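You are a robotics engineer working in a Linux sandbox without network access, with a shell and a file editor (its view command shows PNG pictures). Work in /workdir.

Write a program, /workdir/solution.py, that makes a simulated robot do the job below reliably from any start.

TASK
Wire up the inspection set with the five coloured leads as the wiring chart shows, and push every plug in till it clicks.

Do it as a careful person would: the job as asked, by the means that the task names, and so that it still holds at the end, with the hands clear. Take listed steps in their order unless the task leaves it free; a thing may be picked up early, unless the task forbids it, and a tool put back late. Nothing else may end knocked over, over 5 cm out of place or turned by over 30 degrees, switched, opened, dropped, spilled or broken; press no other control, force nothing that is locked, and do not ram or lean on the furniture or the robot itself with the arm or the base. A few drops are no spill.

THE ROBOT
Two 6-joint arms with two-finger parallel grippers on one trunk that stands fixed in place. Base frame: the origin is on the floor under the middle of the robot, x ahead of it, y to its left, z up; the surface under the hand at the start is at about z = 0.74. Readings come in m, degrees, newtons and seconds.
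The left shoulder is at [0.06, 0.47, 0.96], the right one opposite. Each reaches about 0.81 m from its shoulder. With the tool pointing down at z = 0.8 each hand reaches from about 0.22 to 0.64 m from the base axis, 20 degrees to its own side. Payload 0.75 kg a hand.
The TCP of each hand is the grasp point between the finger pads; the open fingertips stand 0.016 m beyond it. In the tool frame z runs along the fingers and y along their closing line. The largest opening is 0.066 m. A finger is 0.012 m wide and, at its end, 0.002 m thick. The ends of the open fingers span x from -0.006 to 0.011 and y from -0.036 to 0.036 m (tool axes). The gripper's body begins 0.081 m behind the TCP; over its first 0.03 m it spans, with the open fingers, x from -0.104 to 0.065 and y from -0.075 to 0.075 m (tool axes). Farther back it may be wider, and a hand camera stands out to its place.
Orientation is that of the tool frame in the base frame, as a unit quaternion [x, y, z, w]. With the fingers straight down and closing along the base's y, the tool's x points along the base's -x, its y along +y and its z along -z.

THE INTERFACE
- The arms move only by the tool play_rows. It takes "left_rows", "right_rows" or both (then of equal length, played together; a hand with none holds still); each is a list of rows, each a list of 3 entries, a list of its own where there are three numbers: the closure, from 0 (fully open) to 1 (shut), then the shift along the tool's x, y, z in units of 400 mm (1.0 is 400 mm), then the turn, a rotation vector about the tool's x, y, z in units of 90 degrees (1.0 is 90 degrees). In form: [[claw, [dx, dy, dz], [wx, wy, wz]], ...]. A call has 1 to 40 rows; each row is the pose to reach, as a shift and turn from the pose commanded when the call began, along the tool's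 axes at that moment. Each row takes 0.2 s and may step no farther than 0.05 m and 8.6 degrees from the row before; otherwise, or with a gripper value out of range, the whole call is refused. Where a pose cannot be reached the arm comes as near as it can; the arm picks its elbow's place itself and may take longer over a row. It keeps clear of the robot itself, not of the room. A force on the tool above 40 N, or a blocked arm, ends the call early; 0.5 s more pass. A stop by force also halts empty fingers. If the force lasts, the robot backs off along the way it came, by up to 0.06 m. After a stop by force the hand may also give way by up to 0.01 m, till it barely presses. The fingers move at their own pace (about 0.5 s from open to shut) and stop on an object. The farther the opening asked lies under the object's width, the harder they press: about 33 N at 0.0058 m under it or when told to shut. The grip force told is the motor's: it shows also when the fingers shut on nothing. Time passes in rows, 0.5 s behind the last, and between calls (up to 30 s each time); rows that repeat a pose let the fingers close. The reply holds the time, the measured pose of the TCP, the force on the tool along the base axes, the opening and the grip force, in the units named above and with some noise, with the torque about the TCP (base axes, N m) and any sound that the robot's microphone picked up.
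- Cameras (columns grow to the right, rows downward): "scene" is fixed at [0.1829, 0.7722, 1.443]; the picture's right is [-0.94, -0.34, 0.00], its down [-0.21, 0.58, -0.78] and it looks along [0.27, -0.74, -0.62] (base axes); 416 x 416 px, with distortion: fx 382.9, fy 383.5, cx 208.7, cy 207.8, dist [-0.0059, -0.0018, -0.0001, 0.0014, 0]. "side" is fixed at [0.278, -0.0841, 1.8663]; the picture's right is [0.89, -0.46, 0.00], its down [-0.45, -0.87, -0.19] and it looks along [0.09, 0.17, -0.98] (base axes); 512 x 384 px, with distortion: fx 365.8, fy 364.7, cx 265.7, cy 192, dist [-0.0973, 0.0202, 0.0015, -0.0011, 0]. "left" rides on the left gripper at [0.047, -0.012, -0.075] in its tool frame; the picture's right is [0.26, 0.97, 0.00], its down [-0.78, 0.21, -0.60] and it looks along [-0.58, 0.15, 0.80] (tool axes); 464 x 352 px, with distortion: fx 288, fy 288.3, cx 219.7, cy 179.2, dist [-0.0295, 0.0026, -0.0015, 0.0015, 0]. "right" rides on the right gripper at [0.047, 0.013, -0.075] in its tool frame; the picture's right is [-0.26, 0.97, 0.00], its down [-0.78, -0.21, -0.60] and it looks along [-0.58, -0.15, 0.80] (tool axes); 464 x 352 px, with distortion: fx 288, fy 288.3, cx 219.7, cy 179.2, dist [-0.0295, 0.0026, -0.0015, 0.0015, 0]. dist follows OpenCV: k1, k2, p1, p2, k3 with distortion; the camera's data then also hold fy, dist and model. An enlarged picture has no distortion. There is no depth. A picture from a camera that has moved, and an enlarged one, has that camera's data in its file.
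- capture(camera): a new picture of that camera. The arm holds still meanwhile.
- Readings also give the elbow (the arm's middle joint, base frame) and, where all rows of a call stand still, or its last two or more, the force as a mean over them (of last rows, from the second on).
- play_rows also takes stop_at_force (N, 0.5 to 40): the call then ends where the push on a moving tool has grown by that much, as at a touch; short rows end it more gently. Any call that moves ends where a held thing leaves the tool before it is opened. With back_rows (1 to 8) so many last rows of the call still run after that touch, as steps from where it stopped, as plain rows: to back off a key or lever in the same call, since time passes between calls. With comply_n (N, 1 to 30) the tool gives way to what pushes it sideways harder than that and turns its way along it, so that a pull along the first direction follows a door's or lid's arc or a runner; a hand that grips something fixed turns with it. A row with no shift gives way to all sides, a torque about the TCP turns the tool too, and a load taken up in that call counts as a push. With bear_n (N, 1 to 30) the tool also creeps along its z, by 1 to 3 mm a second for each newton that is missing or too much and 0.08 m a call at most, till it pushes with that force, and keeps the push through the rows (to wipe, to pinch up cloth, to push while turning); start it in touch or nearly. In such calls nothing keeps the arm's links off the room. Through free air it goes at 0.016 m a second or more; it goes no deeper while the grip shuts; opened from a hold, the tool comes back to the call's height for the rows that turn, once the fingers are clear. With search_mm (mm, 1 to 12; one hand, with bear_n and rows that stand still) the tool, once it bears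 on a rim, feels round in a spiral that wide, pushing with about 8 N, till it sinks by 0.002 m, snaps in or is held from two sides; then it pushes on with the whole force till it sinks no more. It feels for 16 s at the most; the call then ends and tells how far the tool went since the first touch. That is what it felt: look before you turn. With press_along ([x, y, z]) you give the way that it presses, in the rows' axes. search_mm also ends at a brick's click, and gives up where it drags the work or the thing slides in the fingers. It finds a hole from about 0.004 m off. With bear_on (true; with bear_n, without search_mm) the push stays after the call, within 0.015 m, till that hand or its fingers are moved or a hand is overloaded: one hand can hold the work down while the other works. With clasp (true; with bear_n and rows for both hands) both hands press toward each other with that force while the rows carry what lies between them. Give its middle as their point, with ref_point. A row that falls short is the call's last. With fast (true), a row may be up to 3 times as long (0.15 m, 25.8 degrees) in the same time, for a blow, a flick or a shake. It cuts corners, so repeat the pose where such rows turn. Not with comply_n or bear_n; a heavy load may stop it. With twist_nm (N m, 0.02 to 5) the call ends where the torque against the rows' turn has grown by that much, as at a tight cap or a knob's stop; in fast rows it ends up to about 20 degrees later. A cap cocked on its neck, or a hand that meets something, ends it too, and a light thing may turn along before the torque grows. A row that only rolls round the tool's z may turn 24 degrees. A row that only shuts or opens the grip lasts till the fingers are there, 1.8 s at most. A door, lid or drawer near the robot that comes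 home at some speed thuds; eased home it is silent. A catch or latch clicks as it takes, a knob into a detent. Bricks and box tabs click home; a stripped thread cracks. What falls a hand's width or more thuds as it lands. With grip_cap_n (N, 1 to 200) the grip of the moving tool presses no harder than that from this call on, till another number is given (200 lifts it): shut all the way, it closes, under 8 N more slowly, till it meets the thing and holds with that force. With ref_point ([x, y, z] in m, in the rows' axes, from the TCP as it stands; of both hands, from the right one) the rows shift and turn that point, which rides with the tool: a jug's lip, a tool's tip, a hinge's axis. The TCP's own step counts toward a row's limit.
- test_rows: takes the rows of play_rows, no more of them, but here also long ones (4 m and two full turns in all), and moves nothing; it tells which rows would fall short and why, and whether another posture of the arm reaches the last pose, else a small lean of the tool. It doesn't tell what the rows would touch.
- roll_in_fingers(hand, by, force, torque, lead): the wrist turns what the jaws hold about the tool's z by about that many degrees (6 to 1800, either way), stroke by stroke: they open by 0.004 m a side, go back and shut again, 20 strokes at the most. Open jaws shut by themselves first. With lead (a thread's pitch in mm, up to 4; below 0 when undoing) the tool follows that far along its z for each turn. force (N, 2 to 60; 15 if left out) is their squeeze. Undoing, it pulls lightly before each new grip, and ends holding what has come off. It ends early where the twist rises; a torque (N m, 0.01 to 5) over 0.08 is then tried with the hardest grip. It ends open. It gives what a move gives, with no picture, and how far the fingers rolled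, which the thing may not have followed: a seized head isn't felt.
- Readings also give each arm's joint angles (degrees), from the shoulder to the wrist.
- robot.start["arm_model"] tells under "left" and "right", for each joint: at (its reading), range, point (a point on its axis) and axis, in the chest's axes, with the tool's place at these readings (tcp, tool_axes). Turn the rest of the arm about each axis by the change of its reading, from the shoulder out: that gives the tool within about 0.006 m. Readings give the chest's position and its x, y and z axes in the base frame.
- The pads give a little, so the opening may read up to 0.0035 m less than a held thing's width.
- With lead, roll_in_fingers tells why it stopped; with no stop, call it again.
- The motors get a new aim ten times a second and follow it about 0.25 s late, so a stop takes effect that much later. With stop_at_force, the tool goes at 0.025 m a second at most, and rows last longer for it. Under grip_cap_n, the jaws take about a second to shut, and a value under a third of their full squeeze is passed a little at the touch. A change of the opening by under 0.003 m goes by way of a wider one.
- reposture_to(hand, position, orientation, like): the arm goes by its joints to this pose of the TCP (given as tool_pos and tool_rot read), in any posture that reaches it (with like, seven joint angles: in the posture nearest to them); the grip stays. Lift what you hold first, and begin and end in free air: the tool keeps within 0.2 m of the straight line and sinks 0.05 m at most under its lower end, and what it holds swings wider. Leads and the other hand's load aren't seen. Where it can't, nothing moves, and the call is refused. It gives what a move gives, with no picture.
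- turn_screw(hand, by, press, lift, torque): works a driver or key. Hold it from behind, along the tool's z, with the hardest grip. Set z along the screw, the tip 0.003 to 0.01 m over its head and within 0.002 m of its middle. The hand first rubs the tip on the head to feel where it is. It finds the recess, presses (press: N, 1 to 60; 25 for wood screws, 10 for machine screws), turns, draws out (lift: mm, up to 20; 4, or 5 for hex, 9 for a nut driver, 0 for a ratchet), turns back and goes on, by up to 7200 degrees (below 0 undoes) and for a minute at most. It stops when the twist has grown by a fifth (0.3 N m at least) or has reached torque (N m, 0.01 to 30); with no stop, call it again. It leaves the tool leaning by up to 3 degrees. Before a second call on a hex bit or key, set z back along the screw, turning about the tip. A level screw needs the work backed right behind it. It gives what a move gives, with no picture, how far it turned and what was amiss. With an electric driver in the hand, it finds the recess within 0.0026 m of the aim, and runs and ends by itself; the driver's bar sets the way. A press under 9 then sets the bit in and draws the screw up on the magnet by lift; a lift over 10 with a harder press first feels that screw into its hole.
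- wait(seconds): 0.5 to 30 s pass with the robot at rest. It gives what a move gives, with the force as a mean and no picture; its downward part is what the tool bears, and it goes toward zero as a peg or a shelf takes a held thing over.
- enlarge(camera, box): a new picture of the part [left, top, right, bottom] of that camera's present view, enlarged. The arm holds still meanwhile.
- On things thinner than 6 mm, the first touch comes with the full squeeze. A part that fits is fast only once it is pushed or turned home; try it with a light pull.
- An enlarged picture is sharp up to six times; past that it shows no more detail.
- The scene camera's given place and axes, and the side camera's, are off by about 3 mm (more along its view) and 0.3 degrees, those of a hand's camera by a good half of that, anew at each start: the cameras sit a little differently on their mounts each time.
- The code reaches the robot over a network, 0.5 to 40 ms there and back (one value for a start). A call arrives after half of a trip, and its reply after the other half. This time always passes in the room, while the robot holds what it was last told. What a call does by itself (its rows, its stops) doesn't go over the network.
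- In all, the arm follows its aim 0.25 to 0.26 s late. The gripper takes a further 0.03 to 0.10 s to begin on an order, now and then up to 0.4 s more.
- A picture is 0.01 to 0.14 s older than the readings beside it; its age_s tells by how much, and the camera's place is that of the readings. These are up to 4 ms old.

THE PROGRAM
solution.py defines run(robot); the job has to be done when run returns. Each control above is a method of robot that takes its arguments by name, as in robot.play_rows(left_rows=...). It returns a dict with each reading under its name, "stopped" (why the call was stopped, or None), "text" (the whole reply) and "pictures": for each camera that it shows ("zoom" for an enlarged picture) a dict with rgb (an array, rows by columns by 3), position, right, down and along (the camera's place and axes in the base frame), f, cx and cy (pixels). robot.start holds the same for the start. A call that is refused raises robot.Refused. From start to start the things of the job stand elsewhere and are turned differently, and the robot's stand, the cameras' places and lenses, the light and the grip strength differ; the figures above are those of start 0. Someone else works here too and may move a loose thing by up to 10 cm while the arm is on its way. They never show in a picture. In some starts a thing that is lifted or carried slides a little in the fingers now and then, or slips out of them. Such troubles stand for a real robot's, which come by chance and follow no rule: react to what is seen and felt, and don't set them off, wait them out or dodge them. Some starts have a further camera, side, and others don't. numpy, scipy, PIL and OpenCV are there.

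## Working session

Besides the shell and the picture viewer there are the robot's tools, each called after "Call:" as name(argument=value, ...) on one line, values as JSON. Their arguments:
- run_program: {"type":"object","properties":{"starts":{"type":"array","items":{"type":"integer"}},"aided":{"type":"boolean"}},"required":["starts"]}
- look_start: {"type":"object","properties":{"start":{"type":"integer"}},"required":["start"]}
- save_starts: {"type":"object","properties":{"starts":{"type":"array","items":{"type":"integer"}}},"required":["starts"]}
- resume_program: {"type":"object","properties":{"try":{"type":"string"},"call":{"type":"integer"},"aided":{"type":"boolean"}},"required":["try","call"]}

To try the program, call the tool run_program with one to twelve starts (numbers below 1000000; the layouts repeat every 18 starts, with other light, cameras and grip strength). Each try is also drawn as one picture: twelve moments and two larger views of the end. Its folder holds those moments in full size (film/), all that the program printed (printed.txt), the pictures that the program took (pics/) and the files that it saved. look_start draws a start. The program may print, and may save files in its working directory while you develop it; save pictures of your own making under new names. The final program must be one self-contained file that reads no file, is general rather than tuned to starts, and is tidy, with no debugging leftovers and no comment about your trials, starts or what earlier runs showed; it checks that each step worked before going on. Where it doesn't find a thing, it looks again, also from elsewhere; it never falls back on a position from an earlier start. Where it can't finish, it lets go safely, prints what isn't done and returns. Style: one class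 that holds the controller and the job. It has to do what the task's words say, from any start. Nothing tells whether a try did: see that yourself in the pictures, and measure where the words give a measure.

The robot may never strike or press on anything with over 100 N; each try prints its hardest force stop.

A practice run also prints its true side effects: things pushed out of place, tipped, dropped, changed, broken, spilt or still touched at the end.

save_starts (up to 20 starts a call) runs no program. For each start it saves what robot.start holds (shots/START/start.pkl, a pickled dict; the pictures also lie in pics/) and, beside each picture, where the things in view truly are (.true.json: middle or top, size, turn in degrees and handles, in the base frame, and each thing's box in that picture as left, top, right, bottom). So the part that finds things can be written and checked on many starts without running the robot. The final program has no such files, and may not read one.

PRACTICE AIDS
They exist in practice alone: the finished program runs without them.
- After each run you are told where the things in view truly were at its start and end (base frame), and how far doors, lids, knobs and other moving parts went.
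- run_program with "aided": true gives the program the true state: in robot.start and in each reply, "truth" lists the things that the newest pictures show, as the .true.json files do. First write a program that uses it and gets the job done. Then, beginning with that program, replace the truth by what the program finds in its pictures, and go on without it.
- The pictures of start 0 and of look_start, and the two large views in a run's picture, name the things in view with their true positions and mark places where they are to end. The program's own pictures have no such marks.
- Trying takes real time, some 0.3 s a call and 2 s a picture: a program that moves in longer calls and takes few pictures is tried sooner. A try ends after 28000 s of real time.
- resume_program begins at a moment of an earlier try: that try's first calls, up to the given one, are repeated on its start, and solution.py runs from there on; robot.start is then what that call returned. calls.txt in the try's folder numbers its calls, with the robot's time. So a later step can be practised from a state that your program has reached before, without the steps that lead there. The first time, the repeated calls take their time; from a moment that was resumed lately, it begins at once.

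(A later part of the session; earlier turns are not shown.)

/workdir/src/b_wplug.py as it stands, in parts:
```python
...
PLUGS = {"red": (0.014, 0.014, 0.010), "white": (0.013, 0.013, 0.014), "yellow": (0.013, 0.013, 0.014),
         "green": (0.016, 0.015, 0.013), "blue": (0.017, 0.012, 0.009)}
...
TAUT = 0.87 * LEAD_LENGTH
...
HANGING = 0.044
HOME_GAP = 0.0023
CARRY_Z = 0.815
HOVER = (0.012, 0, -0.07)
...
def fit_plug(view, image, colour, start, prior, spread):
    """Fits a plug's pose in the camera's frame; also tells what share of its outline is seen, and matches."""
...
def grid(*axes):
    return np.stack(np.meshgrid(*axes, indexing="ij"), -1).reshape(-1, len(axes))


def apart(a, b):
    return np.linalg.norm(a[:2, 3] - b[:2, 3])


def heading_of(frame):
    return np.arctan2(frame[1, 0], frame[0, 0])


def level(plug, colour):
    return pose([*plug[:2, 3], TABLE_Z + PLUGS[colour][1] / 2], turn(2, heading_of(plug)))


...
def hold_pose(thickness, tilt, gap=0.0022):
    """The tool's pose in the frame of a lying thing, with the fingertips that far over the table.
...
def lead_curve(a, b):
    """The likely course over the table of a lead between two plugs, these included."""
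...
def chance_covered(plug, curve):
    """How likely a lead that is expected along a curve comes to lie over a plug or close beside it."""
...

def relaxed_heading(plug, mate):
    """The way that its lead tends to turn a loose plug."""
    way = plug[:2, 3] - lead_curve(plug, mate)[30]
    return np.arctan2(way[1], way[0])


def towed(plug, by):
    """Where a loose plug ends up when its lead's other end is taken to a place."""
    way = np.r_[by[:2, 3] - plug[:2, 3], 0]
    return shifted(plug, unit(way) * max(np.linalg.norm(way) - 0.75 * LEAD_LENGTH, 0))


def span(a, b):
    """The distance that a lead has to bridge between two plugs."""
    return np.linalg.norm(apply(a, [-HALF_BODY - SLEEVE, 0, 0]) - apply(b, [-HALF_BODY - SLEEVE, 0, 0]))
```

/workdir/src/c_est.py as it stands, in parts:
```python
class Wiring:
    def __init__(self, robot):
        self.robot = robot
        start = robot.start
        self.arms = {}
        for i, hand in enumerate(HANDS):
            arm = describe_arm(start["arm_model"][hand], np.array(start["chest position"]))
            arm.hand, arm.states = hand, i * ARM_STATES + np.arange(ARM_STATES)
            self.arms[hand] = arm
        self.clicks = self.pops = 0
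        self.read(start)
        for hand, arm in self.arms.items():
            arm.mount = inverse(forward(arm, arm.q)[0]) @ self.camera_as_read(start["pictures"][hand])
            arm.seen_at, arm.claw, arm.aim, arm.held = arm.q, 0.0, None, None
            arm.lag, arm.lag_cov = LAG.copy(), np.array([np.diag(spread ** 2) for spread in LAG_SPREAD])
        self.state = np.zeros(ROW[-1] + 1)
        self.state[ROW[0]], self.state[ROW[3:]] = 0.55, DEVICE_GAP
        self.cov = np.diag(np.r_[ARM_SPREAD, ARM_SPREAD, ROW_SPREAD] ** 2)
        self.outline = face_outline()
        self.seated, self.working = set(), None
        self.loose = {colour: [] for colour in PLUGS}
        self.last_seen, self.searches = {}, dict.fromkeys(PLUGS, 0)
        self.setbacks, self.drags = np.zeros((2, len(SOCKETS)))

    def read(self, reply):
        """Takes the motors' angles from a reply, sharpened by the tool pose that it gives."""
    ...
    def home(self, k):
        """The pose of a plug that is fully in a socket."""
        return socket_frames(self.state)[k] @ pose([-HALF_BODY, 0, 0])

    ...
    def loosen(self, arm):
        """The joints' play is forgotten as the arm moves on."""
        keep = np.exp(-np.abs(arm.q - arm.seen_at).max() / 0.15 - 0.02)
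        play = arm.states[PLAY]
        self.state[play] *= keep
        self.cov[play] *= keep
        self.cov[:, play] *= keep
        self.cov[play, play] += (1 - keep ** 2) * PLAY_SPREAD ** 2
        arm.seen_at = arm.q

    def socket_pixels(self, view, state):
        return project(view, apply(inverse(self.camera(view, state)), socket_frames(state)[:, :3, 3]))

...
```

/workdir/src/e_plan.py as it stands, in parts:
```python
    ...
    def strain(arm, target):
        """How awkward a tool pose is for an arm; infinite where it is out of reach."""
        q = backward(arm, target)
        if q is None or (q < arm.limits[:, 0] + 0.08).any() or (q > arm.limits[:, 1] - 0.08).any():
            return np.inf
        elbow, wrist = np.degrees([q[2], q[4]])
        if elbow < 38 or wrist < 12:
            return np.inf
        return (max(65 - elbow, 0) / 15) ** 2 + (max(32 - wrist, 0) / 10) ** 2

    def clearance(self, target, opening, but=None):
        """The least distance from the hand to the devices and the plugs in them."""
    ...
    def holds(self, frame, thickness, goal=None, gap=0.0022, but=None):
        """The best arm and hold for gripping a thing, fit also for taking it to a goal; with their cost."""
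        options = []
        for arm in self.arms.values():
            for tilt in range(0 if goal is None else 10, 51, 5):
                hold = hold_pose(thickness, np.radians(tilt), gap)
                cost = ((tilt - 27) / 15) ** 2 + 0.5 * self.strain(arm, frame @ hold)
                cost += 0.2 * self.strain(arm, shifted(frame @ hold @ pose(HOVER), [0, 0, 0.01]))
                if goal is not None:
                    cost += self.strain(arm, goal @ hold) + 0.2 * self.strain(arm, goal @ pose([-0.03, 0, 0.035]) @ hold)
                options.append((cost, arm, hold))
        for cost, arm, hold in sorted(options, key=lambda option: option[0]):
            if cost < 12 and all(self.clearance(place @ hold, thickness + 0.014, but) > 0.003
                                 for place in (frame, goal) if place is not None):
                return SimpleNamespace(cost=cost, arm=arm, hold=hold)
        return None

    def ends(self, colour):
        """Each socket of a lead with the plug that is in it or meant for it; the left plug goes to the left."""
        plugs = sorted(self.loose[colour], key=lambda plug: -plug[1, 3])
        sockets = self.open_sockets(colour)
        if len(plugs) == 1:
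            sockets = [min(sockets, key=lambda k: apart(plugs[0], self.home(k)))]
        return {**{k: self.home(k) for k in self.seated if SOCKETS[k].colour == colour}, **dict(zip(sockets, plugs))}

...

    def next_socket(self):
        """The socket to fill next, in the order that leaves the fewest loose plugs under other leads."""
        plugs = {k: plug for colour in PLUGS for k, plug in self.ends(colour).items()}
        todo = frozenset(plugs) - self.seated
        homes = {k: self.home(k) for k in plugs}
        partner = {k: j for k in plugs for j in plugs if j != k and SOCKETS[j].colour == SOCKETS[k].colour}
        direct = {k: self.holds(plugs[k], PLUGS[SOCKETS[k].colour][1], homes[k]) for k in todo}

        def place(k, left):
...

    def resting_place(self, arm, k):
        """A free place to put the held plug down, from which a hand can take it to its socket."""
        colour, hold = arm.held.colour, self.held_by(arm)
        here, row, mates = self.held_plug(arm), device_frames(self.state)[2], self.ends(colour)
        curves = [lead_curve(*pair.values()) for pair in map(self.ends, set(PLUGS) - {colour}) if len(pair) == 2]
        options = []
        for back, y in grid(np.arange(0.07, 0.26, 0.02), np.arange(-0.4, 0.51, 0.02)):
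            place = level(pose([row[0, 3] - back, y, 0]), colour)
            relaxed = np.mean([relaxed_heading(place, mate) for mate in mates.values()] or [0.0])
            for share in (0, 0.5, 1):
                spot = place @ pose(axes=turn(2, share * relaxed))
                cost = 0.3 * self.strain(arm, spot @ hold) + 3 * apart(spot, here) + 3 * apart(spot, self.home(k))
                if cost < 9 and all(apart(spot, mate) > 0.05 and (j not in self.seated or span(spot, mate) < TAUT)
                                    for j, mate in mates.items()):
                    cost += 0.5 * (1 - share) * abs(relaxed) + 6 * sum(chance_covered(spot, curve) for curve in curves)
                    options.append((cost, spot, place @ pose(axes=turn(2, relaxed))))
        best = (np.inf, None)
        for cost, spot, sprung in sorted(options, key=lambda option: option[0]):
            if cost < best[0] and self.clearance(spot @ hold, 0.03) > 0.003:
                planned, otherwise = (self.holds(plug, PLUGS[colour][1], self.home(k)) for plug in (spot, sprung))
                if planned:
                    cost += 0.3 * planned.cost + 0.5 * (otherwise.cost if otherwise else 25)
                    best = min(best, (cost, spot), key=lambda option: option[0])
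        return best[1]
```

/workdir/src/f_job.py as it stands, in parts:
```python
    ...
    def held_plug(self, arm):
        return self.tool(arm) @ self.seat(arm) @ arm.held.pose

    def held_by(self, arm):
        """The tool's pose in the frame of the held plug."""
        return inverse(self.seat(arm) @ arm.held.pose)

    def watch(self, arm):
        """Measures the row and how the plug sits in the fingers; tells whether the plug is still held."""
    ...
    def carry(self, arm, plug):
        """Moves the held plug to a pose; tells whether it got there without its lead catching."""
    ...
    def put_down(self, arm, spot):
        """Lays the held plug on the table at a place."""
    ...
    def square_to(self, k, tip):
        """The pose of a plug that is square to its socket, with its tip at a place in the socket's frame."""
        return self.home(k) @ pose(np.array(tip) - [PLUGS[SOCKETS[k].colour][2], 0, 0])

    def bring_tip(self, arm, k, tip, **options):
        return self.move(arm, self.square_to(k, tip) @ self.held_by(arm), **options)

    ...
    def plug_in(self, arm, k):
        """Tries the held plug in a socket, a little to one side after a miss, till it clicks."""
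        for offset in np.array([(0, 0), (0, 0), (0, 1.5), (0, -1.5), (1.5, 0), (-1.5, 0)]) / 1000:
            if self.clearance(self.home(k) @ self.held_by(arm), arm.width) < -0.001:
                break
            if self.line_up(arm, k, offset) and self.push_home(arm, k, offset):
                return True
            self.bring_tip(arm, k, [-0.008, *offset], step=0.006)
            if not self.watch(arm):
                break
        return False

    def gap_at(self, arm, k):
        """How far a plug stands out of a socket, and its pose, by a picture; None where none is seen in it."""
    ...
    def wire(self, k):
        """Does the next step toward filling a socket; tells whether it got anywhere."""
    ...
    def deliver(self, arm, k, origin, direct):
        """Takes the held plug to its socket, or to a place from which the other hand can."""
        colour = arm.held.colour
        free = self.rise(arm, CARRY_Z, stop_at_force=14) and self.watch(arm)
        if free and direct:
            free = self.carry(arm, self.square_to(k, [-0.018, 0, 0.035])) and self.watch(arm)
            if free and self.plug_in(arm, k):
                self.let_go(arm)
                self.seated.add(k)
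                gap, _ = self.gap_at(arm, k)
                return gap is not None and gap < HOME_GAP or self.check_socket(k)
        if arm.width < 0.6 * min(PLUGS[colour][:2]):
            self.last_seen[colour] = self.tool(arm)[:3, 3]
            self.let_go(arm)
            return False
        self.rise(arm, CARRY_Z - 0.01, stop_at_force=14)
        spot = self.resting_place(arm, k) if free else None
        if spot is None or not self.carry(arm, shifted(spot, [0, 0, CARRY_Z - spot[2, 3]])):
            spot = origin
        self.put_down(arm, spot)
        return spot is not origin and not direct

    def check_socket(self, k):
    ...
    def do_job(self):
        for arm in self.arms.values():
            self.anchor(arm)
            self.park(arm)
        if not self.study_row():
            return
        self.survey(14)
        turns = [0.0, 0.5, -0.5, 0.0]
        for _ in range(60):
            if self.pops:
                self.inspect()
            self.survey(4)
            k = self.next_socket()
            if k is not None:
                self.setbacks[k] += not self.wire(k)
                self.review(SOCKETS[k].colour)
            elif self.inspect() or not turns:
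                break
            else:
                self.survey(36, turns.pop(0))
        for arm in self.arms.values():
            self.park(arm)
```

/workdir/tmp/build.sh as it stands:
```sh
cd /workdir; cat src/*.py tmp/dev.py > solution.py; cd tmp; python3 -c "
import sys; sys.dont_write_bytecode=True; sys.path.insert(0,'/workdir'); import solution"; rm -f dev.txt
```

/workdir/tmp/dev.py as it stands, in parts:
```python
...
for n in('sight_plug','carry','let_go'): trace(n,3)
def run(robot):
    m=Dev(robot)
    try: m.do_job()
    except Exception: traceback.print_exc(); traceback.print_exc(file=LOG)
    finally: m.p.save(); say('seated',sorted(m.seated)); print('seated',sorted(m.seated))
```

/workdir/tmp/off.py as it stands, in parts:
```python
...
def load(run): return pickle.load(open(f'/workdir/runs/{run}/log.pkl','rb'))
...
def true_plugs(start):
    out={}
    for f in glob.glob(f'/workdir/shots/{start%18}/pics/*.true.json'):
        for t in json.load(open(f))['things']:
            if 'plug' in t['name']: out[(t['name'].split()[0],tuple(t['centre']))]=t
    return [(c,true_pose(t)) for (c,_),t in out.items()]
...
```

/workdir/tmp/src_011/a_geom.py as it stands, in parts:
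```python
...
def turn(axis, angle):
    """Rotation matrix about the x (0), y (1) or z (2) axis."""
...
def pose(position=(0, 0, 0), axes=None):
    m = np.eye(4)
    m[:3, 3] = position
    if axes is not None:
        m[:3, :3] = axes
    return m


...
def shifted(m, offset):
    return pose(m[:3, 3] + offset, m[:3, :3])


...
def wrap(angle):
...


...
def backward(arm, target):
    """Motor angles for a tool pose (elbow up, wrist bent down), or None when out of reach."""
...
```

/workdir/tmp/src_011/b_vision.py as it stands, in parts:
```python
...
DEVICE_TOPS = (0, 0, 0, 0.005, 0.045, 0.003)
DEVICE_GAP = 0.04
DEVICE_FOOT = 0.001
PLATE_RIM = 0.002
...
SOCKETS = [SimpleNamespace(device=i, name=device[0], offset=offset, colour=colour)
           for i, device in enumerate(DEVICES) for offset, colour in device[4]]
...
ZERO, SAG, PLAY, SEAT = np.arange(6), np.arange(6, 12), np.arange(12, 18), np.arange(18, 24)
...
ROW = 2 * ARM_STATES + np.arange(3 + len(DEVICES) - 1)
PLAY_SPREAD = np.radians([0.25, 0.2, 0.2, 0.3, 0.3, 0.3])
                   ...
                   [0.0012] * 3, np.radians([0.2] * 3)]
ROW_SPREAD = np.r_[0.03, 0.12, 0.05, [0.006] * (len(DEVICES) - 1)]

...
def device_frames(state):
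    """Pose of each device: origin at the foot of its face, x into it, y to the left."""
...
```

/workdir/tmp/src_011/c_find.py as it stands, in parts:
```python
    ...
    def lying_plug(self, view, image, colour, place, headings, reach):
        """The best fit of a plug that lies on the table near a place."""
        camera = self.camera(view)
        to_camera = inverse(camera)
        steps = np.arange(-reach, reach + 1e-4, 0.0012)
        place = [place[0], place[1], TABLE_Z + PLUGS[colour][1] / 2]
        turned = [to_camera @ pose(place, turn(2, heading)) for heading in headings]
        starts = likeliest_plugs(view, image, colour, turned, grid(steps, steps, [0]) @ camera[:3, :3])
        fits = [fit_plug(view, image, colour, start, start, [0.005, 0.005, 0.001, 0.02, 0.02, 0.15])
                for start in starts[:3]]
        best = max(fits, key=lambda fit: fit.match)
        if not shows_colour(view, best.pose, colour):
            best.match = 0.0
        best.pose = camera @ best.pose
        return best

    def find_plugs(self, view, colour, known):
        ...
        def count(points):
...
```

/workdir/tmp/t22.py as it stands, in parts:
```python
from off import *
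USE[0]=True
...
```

View /workdir/tmp/a.png

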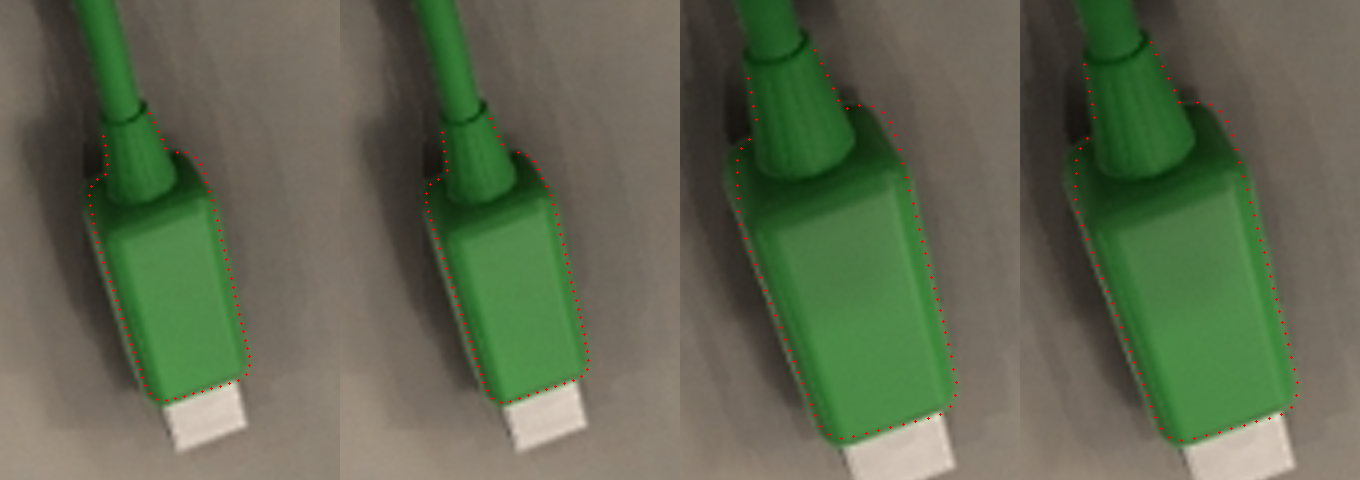

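```bash
cd /workdir; cat > tmp/ed.py <<'E'
def sub(f,a,b,n=1):
    s=open('/workdir/src/'+f).read(); assert s.count(a)>=1,(f,a); open('/workdir/src/'+f,'w').write(s.replace(a,b) if n==0 else s.replace(a,b,n))
def swap(f,start,end,new):
    s=open('/workdir/src/'+f).read(); i=s.index(start); j=s.index(end,i+1) if end else len(s); open('/workdir/src/'+f,'w').write(s[:i]+new+s[j:])
E
cd tmp; python3 - <<'E'
from ed import *
sub('b_vision.py','DEVICE_GAP = 0.04\n','DEVICE_GAP = 0.042\n')
sub('b_vision.py','[0.006] * (len','[0.002] * (len')
sub('c_est.py','''        arm.seen_at = arm.q

''','''        self.cov[ROW[3:], ROW[3:]] += 0.0001 ** 2
        arm.seen_at = arm.q

''')
sub('c_find.py','''        best = max(fits, key=lambda fit: fit.match)
        if not shows''','''        best = max(fits, key=lambda fit: fit.match)
        if 0.35 < best.match < 0.7:
            for start in [best.pose @ pose([0, 0, 0.0015], turn(0, roll)) for roll in (-0.3, 0.3)]:
                rolled = fit_plug(view, image, colour, start, start, [0.005, 0.005, 0.001, 0.15, 0.04, 0.15])
                best = rolled if rolled.match > best.match + 0.15 else best
        if not shows''')
sub('e_plan.py','''        elbow, wrist = np.degrees([q[2], q[4]])
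        if elbow < 38 or wrist < 12:
            return np.inf
        return (max(65 - elbow, 0) / 15) ** 2 + (max(32 - wrist, 0) / 10) ** 2
''','''        elbow, forearm, wrist = np.degrees(np.abs(q[2:5]))
        if elbow < 30 or wrist < 12 or forearm > 125:
            return np.inf
        return (max(65 - elbow, 0) / 15) ** 2 + (max(32 - wrist, 0) / 10) ** 2 + (max(forearm - 80, 0) / 25) ** 2
''')
sub('e_plan.py','''            for tilt in range(0 if goal is None else 10, 51, 5):
''','''            for tilt in [*range(0 if goal is None else 10, 51, 5), 53]:
''')
sub('e_plan.py','if cost < 12 and','if cost < 13 and')
swap('e_plan.py','    def next_socket','    def resting_place','''    def next_socket(self, rather=None):
        """The socket to fill next, in an order that keeps the loose plugs in reach and out from under leads."""
        plugs = {k: plug for colour in PLUGS for k, plug in self.ends(colour).items()}
        todo = frozenset(k for k in plugs if k not in self.seated and self.setbacks[k] < MOST_SETBACKS)
        if rather in todo:
            return rather
        homes = {k: self.home(k) for k in plugs}
        partner = {k: j for k in plugs for j in plugs if j != k and SOCKETS[j].colour == SOCKETS[k].colour}

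        def place(k, left):
            if k not in todo:
                return plugs[k]
            if k not in left:
                return homes[k]
            mate = partner.get(k)
            return sprung(towed(plugs[k], homes[mate]), homes[mate]) if mate in todo - left else plugs[k]

        @lru_cache(None)
        def risk(k, j, left):
            return chance_covered(place(k, left), lead_curve(place(j, left), place(partner[j], left)))

        @lru_cache(None)
        def trouble(k, left):
            mate, plug = partner.get(k), place(k, left)
            direct = self.holds(plug, PLUGS[SOCKETS[k].colour][1], homes[k])
            if mate is None or mate in left:
                return 0.6 * apart(plug, homes[k]) + (0 if direct else 0.3)
            covered = chance_covered(plug, lead_curve(homes[mate], plug)[:14])
            return covered + (0 if direct else 3 if apart(homes[k], homes[mate]) > 0.24 else 0.8)

        def cost(k, left):
            own = {k, partner.get(k)}
            others = [j for j in partner if j < partner[j] and j not in own]
            return (trouble(k, left & own) + 0.01 * len(left) * self.setbacks[k]
                    + sum(risk(k, j, left & (own | {j, partner[j]})) for j in others))

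        @lru_cache(None)
        def best(left):
            return min(((cost(k, left) + best(left - {k})[0], k) for k in left), default=(0.0, None))

        return best(todo)[1]

''')
swap('e_plan.py','    def resting_place',None,'''    def resting_place(self, arm, k):
        """A free place to put the held plug down, from which a hand can take it to its socket."""
        colour, hold = arm.held.colour, self.held_by(arm)
        here, row, mates = self.held_plug(arm), device_frames(self.state)[2], self.ends(colour)
        curves = [lead_curve(*pair.values()) for pair in map(self.ends, set(PLUGS) - {colour}) if len(pair) == 2]
        options = []
        for back, y, heading in grid(np.arange(0.07, 0.26, 0.02), np.arange(-0.4, 0.51, 0.02), np.arange(-3, 4) * 0.4):
            spot = level(pose([row[0, 3] - back, y, 0], turn(2, heading)), colour)
            cost = 0.3 * self.strain(arm, spot @ hold) + 3 * apart(spot, here) + 3 * apart(spot, self.home(k))
            if cost < 9 and all(apart(spot, mate) > 0.05 and (j not in self.seated or span(spot, mate) < TAUT)
                                for j, mate in mates.items()):
                cost += 4 * sum(chance_covered(spot, curve) for curve in curves)
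                cost += 3 * sum(j == k and apart(spot, tried) < 0.03 for j, tried in self.rests)
                options.append((cost, spot))
        best = (np.inf, None)
        for cost, spot in sorted(options, key=lambda option: option[0]):
            if cost >= best[0]:
                break
            settled = [sprung(towed(spot, mate) if j in self.seated else spot, mate) for j, mate in mates.items()]
            for plug, weight in [(spot, 0.2)] + [(plug, 0.5) for plug in settled]:
                onward = cost < best[0] and self.holds(plug, PLUGS[colour][1], self.home(k))
                cost += weight * (onward.cost if onward else 30) + abs(wrap(heading_of(plug) - heading_of(spot)))
            if cost < best[0] and self.clearance(spot @ hold, 0.03) > 0.003:
                best = (cost, spot)
        return best[1]
'''.replace("sprung(towed(spot, mate) if j in self.seated else spot, mate) for j, mate in mates.items()","sprung(spot, mate) for mate in mates.values()"))
swap('b_wplug.py','def relaxed_heading','def towed','''def sprung(plug, mate):
    """How a plug comes to lie as its springy lead turns it about half of the way against the table's friction."""
    way = plug[:2, 3] - lead_curve(plug, mate)[30]
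    return plug @ pose(axes=turn(2, 0.6 * wrap(np.arctan2(way[1], way[0]) - heading_of(plug))))


''')
sub('b_wplug.py','HOME_GAP =','MOST_SETBACKS = 9\nHOME_GAP =')
sub('c_est.py','''        self.setbacks, self.drags = np.zeros((2, len(SOCKETS)))
''','''        self.setbacks, self.drags = np.zeros((2, len(SOCKETS)))
        self.rests = []
''')
sub('f_job.py','''        self.put_down(arm, spot)
        return spot is not''','''        self.put_down(arm, spot)
        self.rests.append((k, spot))
        return spot is not''')
sub('f_job.py','''        turns = [0.0, 0.5, -0.5, 0.0]
''','''        turns, begun = [0.0, 0.5, -0.5, 0.0], None
''')
sub('f_job.py','''            k = self.next_socket()
            if k is not None:
                self.setbacks[k] += not self.wire(k)
''','''            k = self.next_socket(begun)
            if k is not None:
                begun = k if self.wire(k) and self.setbacks[k] < 4 else None
                self.setbacks[k] += k not in self.seated
''')
sub('f_job.py','''            self.bring_tip(arm, k, [-0.008, *offset], step=0.006)
            if not self.watch(arm):
''','''            self.bring_tip(arm, k, [-0.008, *offset], step=0.006)
            if not offset.any():
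                self.doubt(arm)
                self.carry(arm, self.square_to(k, [-0.018, 0, 0.035]))
            if not self.watch(arm):
''')
sub('c_est.py','''    def socket_pixels(''','''    def doubt(self, arm):
        """Widens the estimate after a miss, so that new pictures can correct it."""
        self.cov[ROW[3:], ROW[3:]] += 0.004 ** 2
        self.cov[arm.states[PLAY], arm.states[PLAY]] += (2 * PLAY_SPREAD) ** 2

    def socket_pixels(''')
E
cat > t23.py <<'E'
from off import *
import time
log=load('012_start0')
for s in range(18):
    W=Wiring(SimpleNamespace(start=log[0][2]))
    P=true_plugs(s)
    ys=np.mean([p[1,3] for c,p in P])
    off=float(sys.argv[1].split(',')[s]) if len(sys.argv)>1 else 0
    W.state[ROW[:3]]=0.545,0.055+off,0
    for c,p in P:
        if all(apart(p,o)>0.01 for o in W.loose[c]): W.loose[c].append(level(p,c))
    out=[];t=time.time()
    while (k:=W.next_socket()) is not None:
        c=SOCKETS[k].colour; p=W.ends(c)[k]; d=W.holds(p,PLUGS[c][1],W.home(k))
        out.append(f"{k}{d.arm.hand[0]}{np.degrees(np.arccos(-d.hold[2,2])):.0f}" if d else f'{k}HO')
        W.loose[c]=[sprung(towed(o,W.home(k)),W.home(k)) for o in W.loose[c] if o is not p]; W.seated.add(k)
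    print(s,off,len(P),round(ys,2),*out,round(time.time()-t,1))
E
grep -h 'study_row' ../runs/00[67]*/printed.txt | head -3; python3 t22.py; python3 t23.py | cut -c1-20 | awk '{printf "%s:%s ",$1,$4}'
```

```text
509 0.9577464788732394 1.0 [ 0.31 -0.07  0.75] [ 52.89  -0.67 -13.68]
  free 0.8169014084507042 [ 0.31 -0.07  0.75] [53.66 -1.2  -8.38]
511 0.9436619718309859 1.0 [ 0.31 -0.08  0.75] [ 53.05  -0.34 -11.79]
  free 1.0 [ 0.31 -0.08  0.75] [ 52.84  -0.96 -13.84]
0:0.02 1:0.02 2:0.14 3:0.01 4:0.01 5:0.03 6:-0.13 7:0.04 8:0.06 9:0.03 10:0.04 11:-0.06 12:0.02 13:0.04 14:0.11 15:0.02 16:0.07 17:-0.09 
```

```bash
cd /workdir/tmp; python3 t23.py 0,0,.1,0,0,0,-.1,0,.1,0,0,-.1,0,0,.1,0,0,-.1; sed -i 's/^def run(robot):/def run(robot):\n    global MOST_SETBACKS; MOST_SETBACKS=7/' dev.py; sh build.sh
```

```text
0 0.0 10 0.02 0l15 1l20 2l25 3l25 4l25 5HO 8r25 7r35 6r35 9r20 6.5
1 0.0 10 0.02 0l10 1l10 2l25 3l25 4l25 5HO 8r25 9r10 7r30 6r30 6.7
2 0.1 10 0.14 4l25 5l30 7HO 6HO 8r25 9r25 3l30 2l20 1l15 0l15 5.9
3 0.0 10 0.01 4l30 5HO 7r25 8r25 3l15 6r35 9r40 2l20 1l20 0l15 5.6
4 0.0 10 0.01 0l15 1l15 2l20 3l20 4l25 5HO 8r25 7r25 6r35 9r20 6.7
5 0.0 10 0.03 4l30 5HO 8r25 7r30 6r35 9r20 3l25 2l25 1l10 0l10 6.2
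6 -0.1 10 -0.13 0l20 1l25 2l25 3l35 4r40 5r20 7r25 8r25 6r10 9r25 6.5
7 0.0 10 0.04 3l25 0l10 1l10 2l20 4l30 5l40 8r25 7r30 6HO 9r20 6.0
8 0.1 10 0.06 8r25 7HO 0l10 1l10 2l15 3l15 4l25 5l35 6HO 9r25 5.2
9 0.0 10 0.03 4l30 5HO 7r25 8r25 3l25 2l25 0l10 1l10 6r35 9r40 4.8
10 0.0 10 0.04 0l15 9r20 5l35 6r35 8r25 7HO 1l20 4l25 3l20 2l20 4.7
11 -0.1 10 -0.06 3l35 2l25 4r40 5r20 6r10 8r20 9r15 7r25 1l25 0l20 4.5
12 0.0 10 0.02 1l20 0l15 2l25 3l25 4l25 5HO 9r40 7r25 6r25 8r25 6.8
13 0.0 10 0.04 0l10 1l10 9r20 3l25 2l25 4l25 5HO 6r35 8r25 7r15 4.8
14 0.1 10 0.11 7r40 3l25 2l20 1l15 0l15 4l25 5HO 6HO 8r25 9r25 4.8
15 0.0 10 0.02 5HO 6r35 8r25 9r25 7r30 0l10 1l10 2l20 3l20 4l25 5.4
16 0.0 10 0.07 9r20 5l35 8r25 6HO 7HO 4l25 0l15 1l10 3l25 2l25 5.6
17 -0.1 10 -0.09 1l25 0l20 2l25 8r25 4r40 7r25 3l35 5r53 9r10 6r10 6.0
```

```bash
cd /workdir/tmp; cat > t24.py <<'E'
from off import *
log=load('012_start0')
W=Wiring(SimpleNamespace(start=log[0][2])); W.state[ROW[:3]]=0.545,0.055,0
a=W.arms['right']; goal=W.home(5); print(goal[:3,3])
for fr in (pose([.435,-.112,.7475],turn(2,-.12)),pose([.376,-.067,.7475],turn(2,.43))):
  for t in (40,45,50,53):
    h=hold_pose(.015,np.radians(t))
    print(t,[ (round(W.strain(a,T),1),np.degrees(backward(a,T)[2:5]).round()) for T in (fr@h,shifted(fr@h@pose(HOVER),[0,0,.01]),goal@h,goal@pose([-.03,0,.035])@h) if backward(a,T) is not None],round(W.clearance(goal@h,.029),4))
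E
python3 t24.py
```

```text
[0.53 0.03 0.78]
40 [(0.0, array([ 96., -63.,  40.])), (0.0, array([102., -57.,  46.])), (inf, array([ 30., -38.,  60.])), (np.float64(2.0), array([ 44., -40.,  59.]))] 0.0075
45 [(0.0, array([ 97., -71.,  43.])), (0.0, array([104., -65.,  48.])), (inf, array([ 37., -46.,  56.])), (np.float64(1.2), array([ 48., -47.,  56.]))] 0.008
50 [(0.0, array([ 98., -78.,  46.])), (0.0, array([105., -71.,  51.])), (inf, array([ 42., -54.,  53.])), (np.float64(0.7), array([ 52., -55.,  54.]))] 0.0085
53 [(np.float64(0.0), array([ 98., -82.,  48.])), (0.0, array([105., -75.,  54.])), (inf, array([ 44., -59.,  53.])), (np.float64(0.6), array([ 54., -60.,  54.]))] 0.0089
40 [(np.float64(1.1), array([108., -90.,  22.])), (np.float64(0.4), array([119., -81.,  25.])), (inf, array([ 30., -38.,  60.])), (np.float64(2.0), array([ 44., -40.,  59.]))] 0.0075
45 [(np.float64(1.4), array([ 111., -106.,   26.])), (np.float64(0.5), array([122., -97.,  29.])), (inf, array([ 37., -46.,  56.])), (np.float64(1.2), array([ 48., -47.,  56.]))] 0.008
50 [(np.float64(2.1), array([ 113., -116.,   32.])), (np.float64(1.3), array([ 125., -108.,   35.])), (inf, array([ 42., -54.,  53.])), (np.float64(0.7), array([ 52., -55.,  54.]))] 0.0085
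53 [(np.float64(2.6), array([ 114., -120.,   36.])), (np.float64(1.8), array([ 126., -113.,   39.])), (inf, array([ 44., -59.,  53.])), (np.float64(0.6), array([ 54., -60.,  54.]))] 0.0089
```

```bash
cd /workdir/tmp; cat >> t24.py <<'E'
print()
for y in (-0.035,-0.015,0,0.015,0.025,0.035):
    print(y,*[ (lambda q:'  --   ' if q is None else f'{np.degrees(q[1]):.0f}/{np.degrees(q[2]):.0f}')(backward(a,pose([0.529,y,0.78])@hold_pose(.015,np.radians(t)))) for t in (30,35,40,45,50,53)])
print(log[0][2]['arm_model']['right']['range'])
E
python3 t24.py | tail -7; grep -h -B1 -A0 ' heard.*snap' ../runs/012_start*/dev.txt | grep mv | sed 's/.*q \[//' | awk '{print $2,$3}' | sort -n | tail -5
```

```text
-0.035 58/52 57/57 56/61 55/65 55/67 56/69
-0.015 63/42 61/48 59/53 59/57 59/60 59/62
0 68/32 65/41 63/46 62/51 62/54 62/56
0.015   --    70/29 67/38 66/43 65/47 65/49
0.025   --      --    71/30 69/37 68/42 67/44
0.035   --      --      --    73/28 71/35 70/38
[[-175.0, 175.0], [-104.0, 70.0], [0.0, 0.0], [2.0, 178.0], [-175.0, 175.0], [-105.0, 126.0], [-175.0, 175.0]]
56. 62.
58. 53.
59. 53.
61. 42.
62. 43.
```

```bash
cd /workdir/tmp; python3 - <<'E'
from ed import *
sub('e_plan.py','[*range(0 if goal is None else 10, 51, 5), 53]','range(0 if goal is None else 10, 51, 5)')
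sub('e_plan.py','elbow < 30','elbow < 35')
E
sh build.sh
```

```text
(no output)
```

Call:
run_program(starts=[4,6,7,8,14], aided=true)

```text
start 4: the program ran to its end; ended at 1398 s after 747 calls; force stops 0; side effects: none; picture: runs/013_start4/film.png
truly, at the start (base frame, m): red lead middle [0.379, 0.356, 0.743]; red plug middle [0.499, 0.344, 0.747], turned -111.0 degrees; red plug middle [0.476, 0.284, 0.747], turned -111.0 degrees; white lead middle [0.372, 0.219, 0.743]; white plug middle [0.49, 0.185, 0.746], turned -122.0 degrees; white plug middle [0.456, 0.13, 0.746], turned -122.0 degrees; yellow lead middle [0.331, 0.016, 0.743]; yellow plug middle [0.453, 0.002, 0.746], turned -112.0 degrees; yellow plug middle [0.429, -0.058, 0.746], turned -112.0 degrees; green lead middle [0.325, -0.154, 0.743]; green plug middle [0.436, -0.102, 0.747], turned -81.0 degrees; green plug middle [0.446, -0.165, 0.747], turned -80.0 degrees; blue lead middle [0.221, -0.235, 0.742]; blue plug middle [0.341, -0.21, 0.746], turned -89.0 degrees; blue plug middle [0.333, -0.273, 0.746], turned -97.0 degrees
truly, at the end (base frame, m): red lead middle [0.415, 0.363, 0.762]; red plug middle [0.529, 0.415, 0.78], turned -90.0 degrees; red plug middle [0.529, 0.31, 0.78], turned -90.0 degrees; white lead middle [0.415, 0.198, 0.761]; white plug middle [0.531, 0.25, 0.78], turned -90.0 degrees; white plug middle [0.53, 0.145, 0.78], turned -90.0 degrees; yellow lead middle [0.426, -0.025, 0.76]; yellow plug middle [0.531, 0.085, 0.78], turned -89.0 degrees; yellow plug middle [0.53, -0.135, 0.78], turned -90.0 degrees; green lead middle [0.367, -0.185, 0.753]; green plug middle [0.34, -0.019, 0.747], turned -8.0 degrees; green plug middle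 [0.53, -0.23, 0.78], turned -90.0 degrees; blue lead middle [0.451, -0.19, 0.769]; blue plug middle [0.528, -0.035, 0.78], turned -90.0 degrees; blue plug middle [0.528, -0.349, 0.78], turned -93.0 degrees; screw-in filter middle [0.34, 0.71, 0.746], turned -90.0 degrees
seated [0, 1, 2, 3, 4, 6, 7, 8, 9]

start 6: the program ran to its end; ended at 780 s after 462 calls; force stops 0; side effects: none; picture: runs/013_start6/film.png
truly, at the start (base frame, m): red lead middle [0.363, 0.124, 0.743]; red plug middle [0.447, 0.21, 0.747], turned -59.0 degrees; red plug middle [0.48, 0.155, 0.747], turned -59.0 degrees; white lead middle [0.312, 0.022, 0.743]; white plug middle [0.421, 0.08, 0.746], turned -77.0 degrees; white plug middle [0.435, 0.018, 0.746], turned -77.0 degrees; yellow lead middle [0.354, -0.075, 0.743]; yellow plug middle [0.474, -0.099, 0.746], turned -117.0 degrees; yellow plug middle [0.446, -0.157, 0.746], turned -116.0 degrees; green lead middle [0.363, -0.336, 0.743]; green plug middle [0.466, -0.27, 0.747], turned -73.0 degrees; green plug middle [0.485, -0.331, 0.747], turned -73.0 degrees; blue lead middle [0.325, -0.462, 0.743]; blue plug middle [0.434, -0.411, 0.746], turned -81.0 degrees; blue plug middle [0.445, -0.475, 0.746], turned -81.0 degrees
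truly, at the end (base frame, m): red lead middle [0.415, 0.263, 0.762]; red plug middle [0.529, 0.315, 0.78], turned -90.0 degrees; red plug middle [0.528, 0.21, 0.781], turned -89.0 degrees; white lead middle [0.415, 0.098, 0.761]; white plug middle [0.531, 0.15, 0.78], turned -90.0 degrees; white plug middle [0.531, 0.045, 0.78], turned -90.0 degrees; yellow lead middle [0.427, -0.125, 0.76]; yellow plug middle [0.531, -0.015, 0.78], turned -90.0 degrees; yellow plug middle [0.531, -0.235, 0.78], turned -90.0 degrees; green lead middle [0.433, -0.201, 0.764]; green plug middle [0.53, -0.075, 0.78], turned -90.0 degrees; green plug middle [0.529, -0.329, 0.781], turned -91.0 degrees; blue lead middle [0.448, -0.297, 0.769]; blue plug middle [0.527, -0.138, 0.78], turned -81.0 degrees; blue plug middle [0.528, -0.45, 0.78], turned -91.0 degrees; screw-in filter middle [0.34, 0.61, 0.746], turned -90.0 degrees
seated [0, 1, 2, 3, 4, 5, 6, 7, 8, 9]

start 7: the program ran to its end; ended at 843 s after 484 calls; force stops 0; side effects: none; picture: runs/013_start7/film.png
truly, at the start (base frame, m): red lead middle [0.319, 0.366, 0.743]; red plug middle [0.438, 0.389, 0.747], turned -94.0 degrees; red plug middle [0.433, 0.326, 0.747], turned -94.0 degrees; white lead middle [0.378, 0.226, 0.743]; white plug middle [0.5, 0.243, 0.746], turned -97.0 degrees; white plug middle [0.492, 0.18, 0.746], turned -97.0 degrees; yellow lead middle [0.372, -0.007, 0.743]; yellow plug middle [0.492, 0.02, 0.746], turned -92.0 degrees; yellow plug middle [0.489, -0.044, 0.746], turned -92.0 degrees; green lead middle [0.265, -0.084, 0.743]; green plug middle [0.385, -0.064, 0.747], turned -96.0 degrees; green plug middle [0.379, -0.127, 0.747], turned -96.0 degrees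; blue lead middle [0.254, -0.34, 0.743]; blue plug middle [0.326, -0.243, 0.746], turned -52.0 degrees; blue plug middle [0.365, -0.294, 0.746], turned -52.0 degrees
truly, at the end (base frame, m): red lead middle [0.415, 0.363, 0.762]; red plug middle [0.527, 0.415, 0.78], turned -90.0 degrees; red plug middle [0.529, 0.31, 0.78], turned -90.0 degrees; white lead middle [0.414, 0.196, 0.761]; white plug middle [0.531, 0.25, 0.78], turned -90.0 degrees; white plug middle [0.53, 0.145, 0.78], turned -90.0 degrees; yellow lead middle [0.426, -0.025, 0.76]; yellow plug middle [0.53, 0.085, 0.78], turned -90.0 degrees; yellow plug middle [0.531, -0.135, 0.78], turned -91.0 degrees; green lead middle [0.432, -0.104, 0.763]; green plug middle [0.53, 0.024, 0.78], turned -87.0 degrees; green plug middle [0.529, -0.23, 0.78], turned -91.0 degrees; blue lead middle [0.451, -0.191, 0.771]; blue plug middle [0.528, -0.035, 0.78], turned -89.0 degrees; blue plug middle [0.528, -0.349, 0.781], turned -92.0 degrees
seated [0, 1, 2, 3, 4, 5, 6, 7, 8, 9]

start 8: the program ran to its end; ended at 1088 s after 589 calls; force stops 0; side effects: none; picture: runs/013_start8/film.png
truly, at the start (base frame, m): red lead middle [0.212, 0.344, 0.741]; red plug middle [0.33, 0.369, 0.747], turned -93.0 degrees; red plug middle [0.326, 0.305, 0.747], turned -93.0 degrees; white lead middle [0.289, 0.2, 0.743]; white plug middle [0.411, 0.215, 0.746], turned -94.0 degrees; white plug middle [0.403, 0.169, 0.746], turned -92.0 degrees; yellow lead middle [0.352, 0.106, 0.743]; yellow plug middle [0.476, 0.108, 0.746], turned -102.0 degrees; yellow plug middle [0.459, 0.046, 0.746], turned -104.0 degrees; green lead middle [0.356, 0.001, 0.743]; green plug middle [0.472, -0.039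, 0.747], turned -124.0 degrees; green plug middle [0.436, -0.092, 0.747], turned -124.0 degrees; blue lead middle [0.318, -0.238, 0.743]; blue plug middle [0.437, -0.217, 0.746], turned -95.0 degrees; blue plug middle [0.431, -0.281, 0.746], turned -95.0 degrees
truly, at the end (base frame, m): red lead middle [0.415, 0.362, 0.762]; red plug middle [0.529, 0.415, 0.78], turned -90.0 degrees; red plug middle [0.529, 0.31, 0.78], turned -90.0 degrees; white lead middle [0.415, 0.196, 0.761]; white plug middle [0.531, 0.25, 0.78], turned -90.0 degrees; white plug middle [0.53, 0.145, 0.78], turned -90.0 degrees; yellow lead middle [0.427, -0.026, 0.761]; yellow plug middle [0.531, 0.085, 0.78], turned -90.0 degrees; yellow plug middle [0.531, -0.135, 0.78], turned -90.0 degrees; green lead middle [0.434, -0.102, 0.761]; green plug middle [0.529, 0.025, 0.78], turned -90.0 degrees; green plug middle [0.53, -0.23, 0.78], turned -90.0 degrees; blue lead middle [0.452, -0.191, 0.764]; blue plug middle [0.528, -0.035, 0.779], turned -88.0 degrees; blue plug middle [0.528, -0.348, 0.78], turned -94.0 degrees; screw-in filter middle [0.34, 0.71, 0.746], turned -90.0 degrees
seated [0, 1, 2, 3, 4, 5, 6, 7, 8, 9]

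start 14: the program ran to its end; ended at 1254 s after 678 calls; force stops 0; side effects: none; picture: runs/013_start14/film.png
truly, at the start (base frame, m): red lead middle [0.259, 0.393, 0.743]; red plug middle [0.335, 0.487, 0.747], turned -54.0 degrees; red plug middle [0.373, 0.435, 0.747], turned -54.0 degrees; white lead middle [0.297, 0.247, 0.743]; white plug middle [0.393, 0.324, 0.746], turned -66.0 degrees; white plug middle [0.418, 0.266, 0.746], turned -66.0 degrees; yellow lead middle [0.356, 0.039, 0.743]; yellow plug middle [0.447, 0.121, 0.746], turned -63.0 degrees; yellow plug middle [0.476, 0.064, 0.746], turned -63.0 degrees; green lead middle [0.354, -0.088, 0.743]; green plug middle [0.467, -0.041, 0.747], turned -83.0 degrees; green plug middle [0.475, -0.105, 0.747], turned -83.0 degrees; blue lead middle [0.261, -0.227, 0.743]; blue plug middle [0.37, -0.176, 0.746], turned -80.0 degrees; blue plug middle [0.38, -0.239, 0.746], turned -80.0 degrees
truly, at the end (base frame, m): red lead middle [0.415, 0.461, 0.761]; red plug middle [0.528, 0.515, 0.78], turned -90.0 degrees; red plug middle [0.529, 0.41, 0.78], turned -90.0 degrees; white lead middle [0.415, 0.296, 0.761]; white plug middle [0.53, 0.35, 0.78], turned -90.0 degrees; white plug middle [0.531, 0.245, 0.78], turned -90.0 degrees; yellow lead middle [0.426, 0.075, 0.76]; yellow plug middle [0.531, 0.185, 0.78], turned -90.0 degrees; yellow plug middle [0.53, -0.035, 0.78], turned -91.0 degrees; green lead middle [0.433, -0.002, 0.765]; green plug middle [0.53, 0.125, 0.78], turned -90.0 degrees; green plug middle [0.53, -0.13, 0.78], turned -90.0 degrees; blue lead middle [0.449, -0.093, 0.768]; blue plug middle [0.527, 0.063, 0.78], turned -86.0 degrees; blue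 plug middle [0.527, -0.249, 0.78], turned -93.0 degrees
seated [0, 1, 2, 3, 4, 5, 6, 7, 8, 9]
```

```bash
cd /workdir; for s in 4 8 14; do echo == $s; python3 tmp/sum.py 013_start$s; done; for s in 6 7; do echo == $s; python3 tmp/sum.py 013_start$s | grep -v 'see[LR] @[lr]([-0-9,]*) snap[0-9]* gap[-0-9.]* =>T'; done
```

```text
== 4
48 k0 seeL @l(502,339,-21) snap14 gap-0.7 =>T
85 k1 seeL @l(479,279,-23) snap15 gap-0.6 =>T
119 k2 seeL @l(489,181,-32) snap11 gap0.0 =>T
155 k3 seeL @l(456,126,-32) snap12 gap0.7 =>T
189 k4 seeL @l(454,-3,-21) snap13 gap-0.3 =>T
227 k5 seeR @r(436,-106,9) rest(375,-100,-46) =>T
252 k5 seeR @r(391,-105,-14) rest(335,-120,-46) =>T
277 k5 seeL @l(339,-120,-44) cov80 dragT =>T
304 k5 seeL @l(311,-99,-41) cov62 dragT =>T
332 k5 seeL NOSIGHT =>F
351 k7 seeR @r(430,-64,-40) snap13 gap-0.4 =>T
387 k6 seeR @r(343,-214,1) snap16 gap-1.7 =>T
424 k9 seeR @r(347,-274,-84) snap12 gap-0.2 =>T
459 k5 seeL =>F
466 k5 seeL NOSIGHT =>F
476 k8 FAR476 seeR @r(312,-84,-5) snap13 gap-0.9 =>T
  gap-1.2 gap-0.7 gap-0.4 gap0.9 gap-0.7 FAR542 gap-1.4 gap0.0 gap-0.8 gap-0.2 inspect->F gap-0.8 gap-0.8 gap-0.3 gap1.1 gap-1.0 FAR588 gap-1.4 gap0.1 gap-0.5 gap-0.3 inspect->F gap-1.0 gap-0.9 gap0.2 gap0.6 gap-0.6 FAR634 gap-1.3 gap0.1 gap-0.6 gap-0.2 inspect->F gap-0.9 gap-1.0 gap-0.4 gap0.9 gap-0.7 FAR680 FAR681 gap-1.5 gap0.2 gap-0.7 gap-0.2 inspect->F gap-1.1 gap-0.7 gap-0.1 gap1.3 gap-0.9 FAR726 gap-1.2 gap0.2 gap-0.8 gap-0.2 inspect->F seated [0, 1, 2, 3, 4, 6, 7, 8, 9]
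== 8
65 k5 seeL @l(474,-37,-34) snap14 gap0.6 =>T
107 k6 seeR @r(443,-215,-5) snap16 gap-1.3 =>T
155 k9 seeR @r(439,-271,-59) snap14 gap-0.4 =>T
193 k8 seeR @r(437,-89,-35) cov80 dragT =>T
223 k8 seeR @r(386,-71,-68) snap18 gap-1.8 =>T
260 k7 seeL @l(462,48,-14) cov10 dragT =>T
284 k7 seeL @l(428,25,-29) cov14 rest(377,60,46) =>T
309 k7 seeR @r(386,60,38) FAR322 snap21 gap-1.9 =>T
356 k4 seeL @l(403,87,65) snap18 gap-1.1 =>T
394 k3 seeL @l(403,173,-2) m0.47 snap13 gap0.3 =>T
432 k2 seeL @l(448,248,35) snap14 gap0.3 =>T
467 k1 seeL @l(329,308,-3) snap10 gap-0.6 =>T
504 k0 seeL @l(390,430,62) snap14 gap-1.1 =>T
  gap-1.1 gap-0.7 gap0.3 gap0.5 gap-0.8 gap0.9 gap-1.7 gap-2.1 gap-1.7 gap-0.6 seated [0, 1, 2, 3, 4, 5, 6, 7, 8, 9]
== 14
49 k7 seeR @r(474,63,27) FAR61 PUSH_HOME [ 1.82 3.2 -0.47] snap10 gap-1.0 =>T
110 k1 seeL @l(367,435,37) snap13 gap-0.9 =>T
148 k0 seeL @l(336,519,80) snap12 gap-0.3 =>T
181 k3 seeL @l(411,263,24) snap13 gap-0.1 =>T
221 k2 seeL @l(399,346,53) snap11 gap0.7 =>T
254 k4 seeL @l(444,120,38) snap12 gap-0.6 =>T
293 k5 seeR @r(462,-43,7) cov173 dragT =>T
320 k5 seeR @r(413,-65,18) rest(350,-80,-46) =>T
344 k5 seeL @l(358,-78,-41) cov106 dragT =>T
367 k5 seeL @l(327,-53,-36) cov78 dragT =>T
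390 k5 seeL @l(293,-25,-27) cov51 FAR404 FAR407 dragT =>T
  FAR408 FAR409
412 k6 seeR @r(368,-177,10) rest(349,-100,-69) =>T
437 k6 FAR438 seeL @l(363,-110,-43) PUSH_HOME [ 1.17 -2.56 1.6 ] snap13 gap0.4 =>T
493 k9 FAR493 seeR @r(344,-179,-73) snap13 gap0.2 =>T
526 k5 FAR528 seeL =>F
532 k5 seeL FAR534 @l(318,-1,-5) PUSH_HOME [ 2.01 -1.94 -0.36] snap16 gap-1.0 =>T
  FAR587
589 k8 FAR589 seeR @r(348,-56,-76) snap15 gap-1.3 =>T
  FAR627 gap-0.6 gap-1.0 gap0.4 gap0.3 gap-0.7 gap-1.1 gap0.7 FAR661 gap-1.0 gap-1.4 gap0.4 seated [0, 1, 2, 3, 4, 5, 6, 7, 8, 9]
== 6
235 k5 seeR @r(467,-272,17) m0.47 snap23 gap-1.1 =>T
  gap-0.8 gap-0.8 gap0.8 gap0.3 gap-1.0 gap-1.6 gap0.1 gap-1.2 gap-0.1 gap-0.8 seated [0, 1, 2, 3, 4, 5, 6, 7, 8, 9]
== 7
337 k6 seeR @r(324,-241,38) rest(330,-240,-46) =>T
359 k6 seeR @r(338,-245,-34) cov3 snap19 gap-1.9 =>T
  gap0.1 gap-0.6 gap-0.2 gap0.8 gap0.2 gap-0.5 gap-1.6 gap-1.2 gap-0.9 gap-0.8 seated [0, 1, 2, 3, 4, 5, 6, 7, 8, 9]
```

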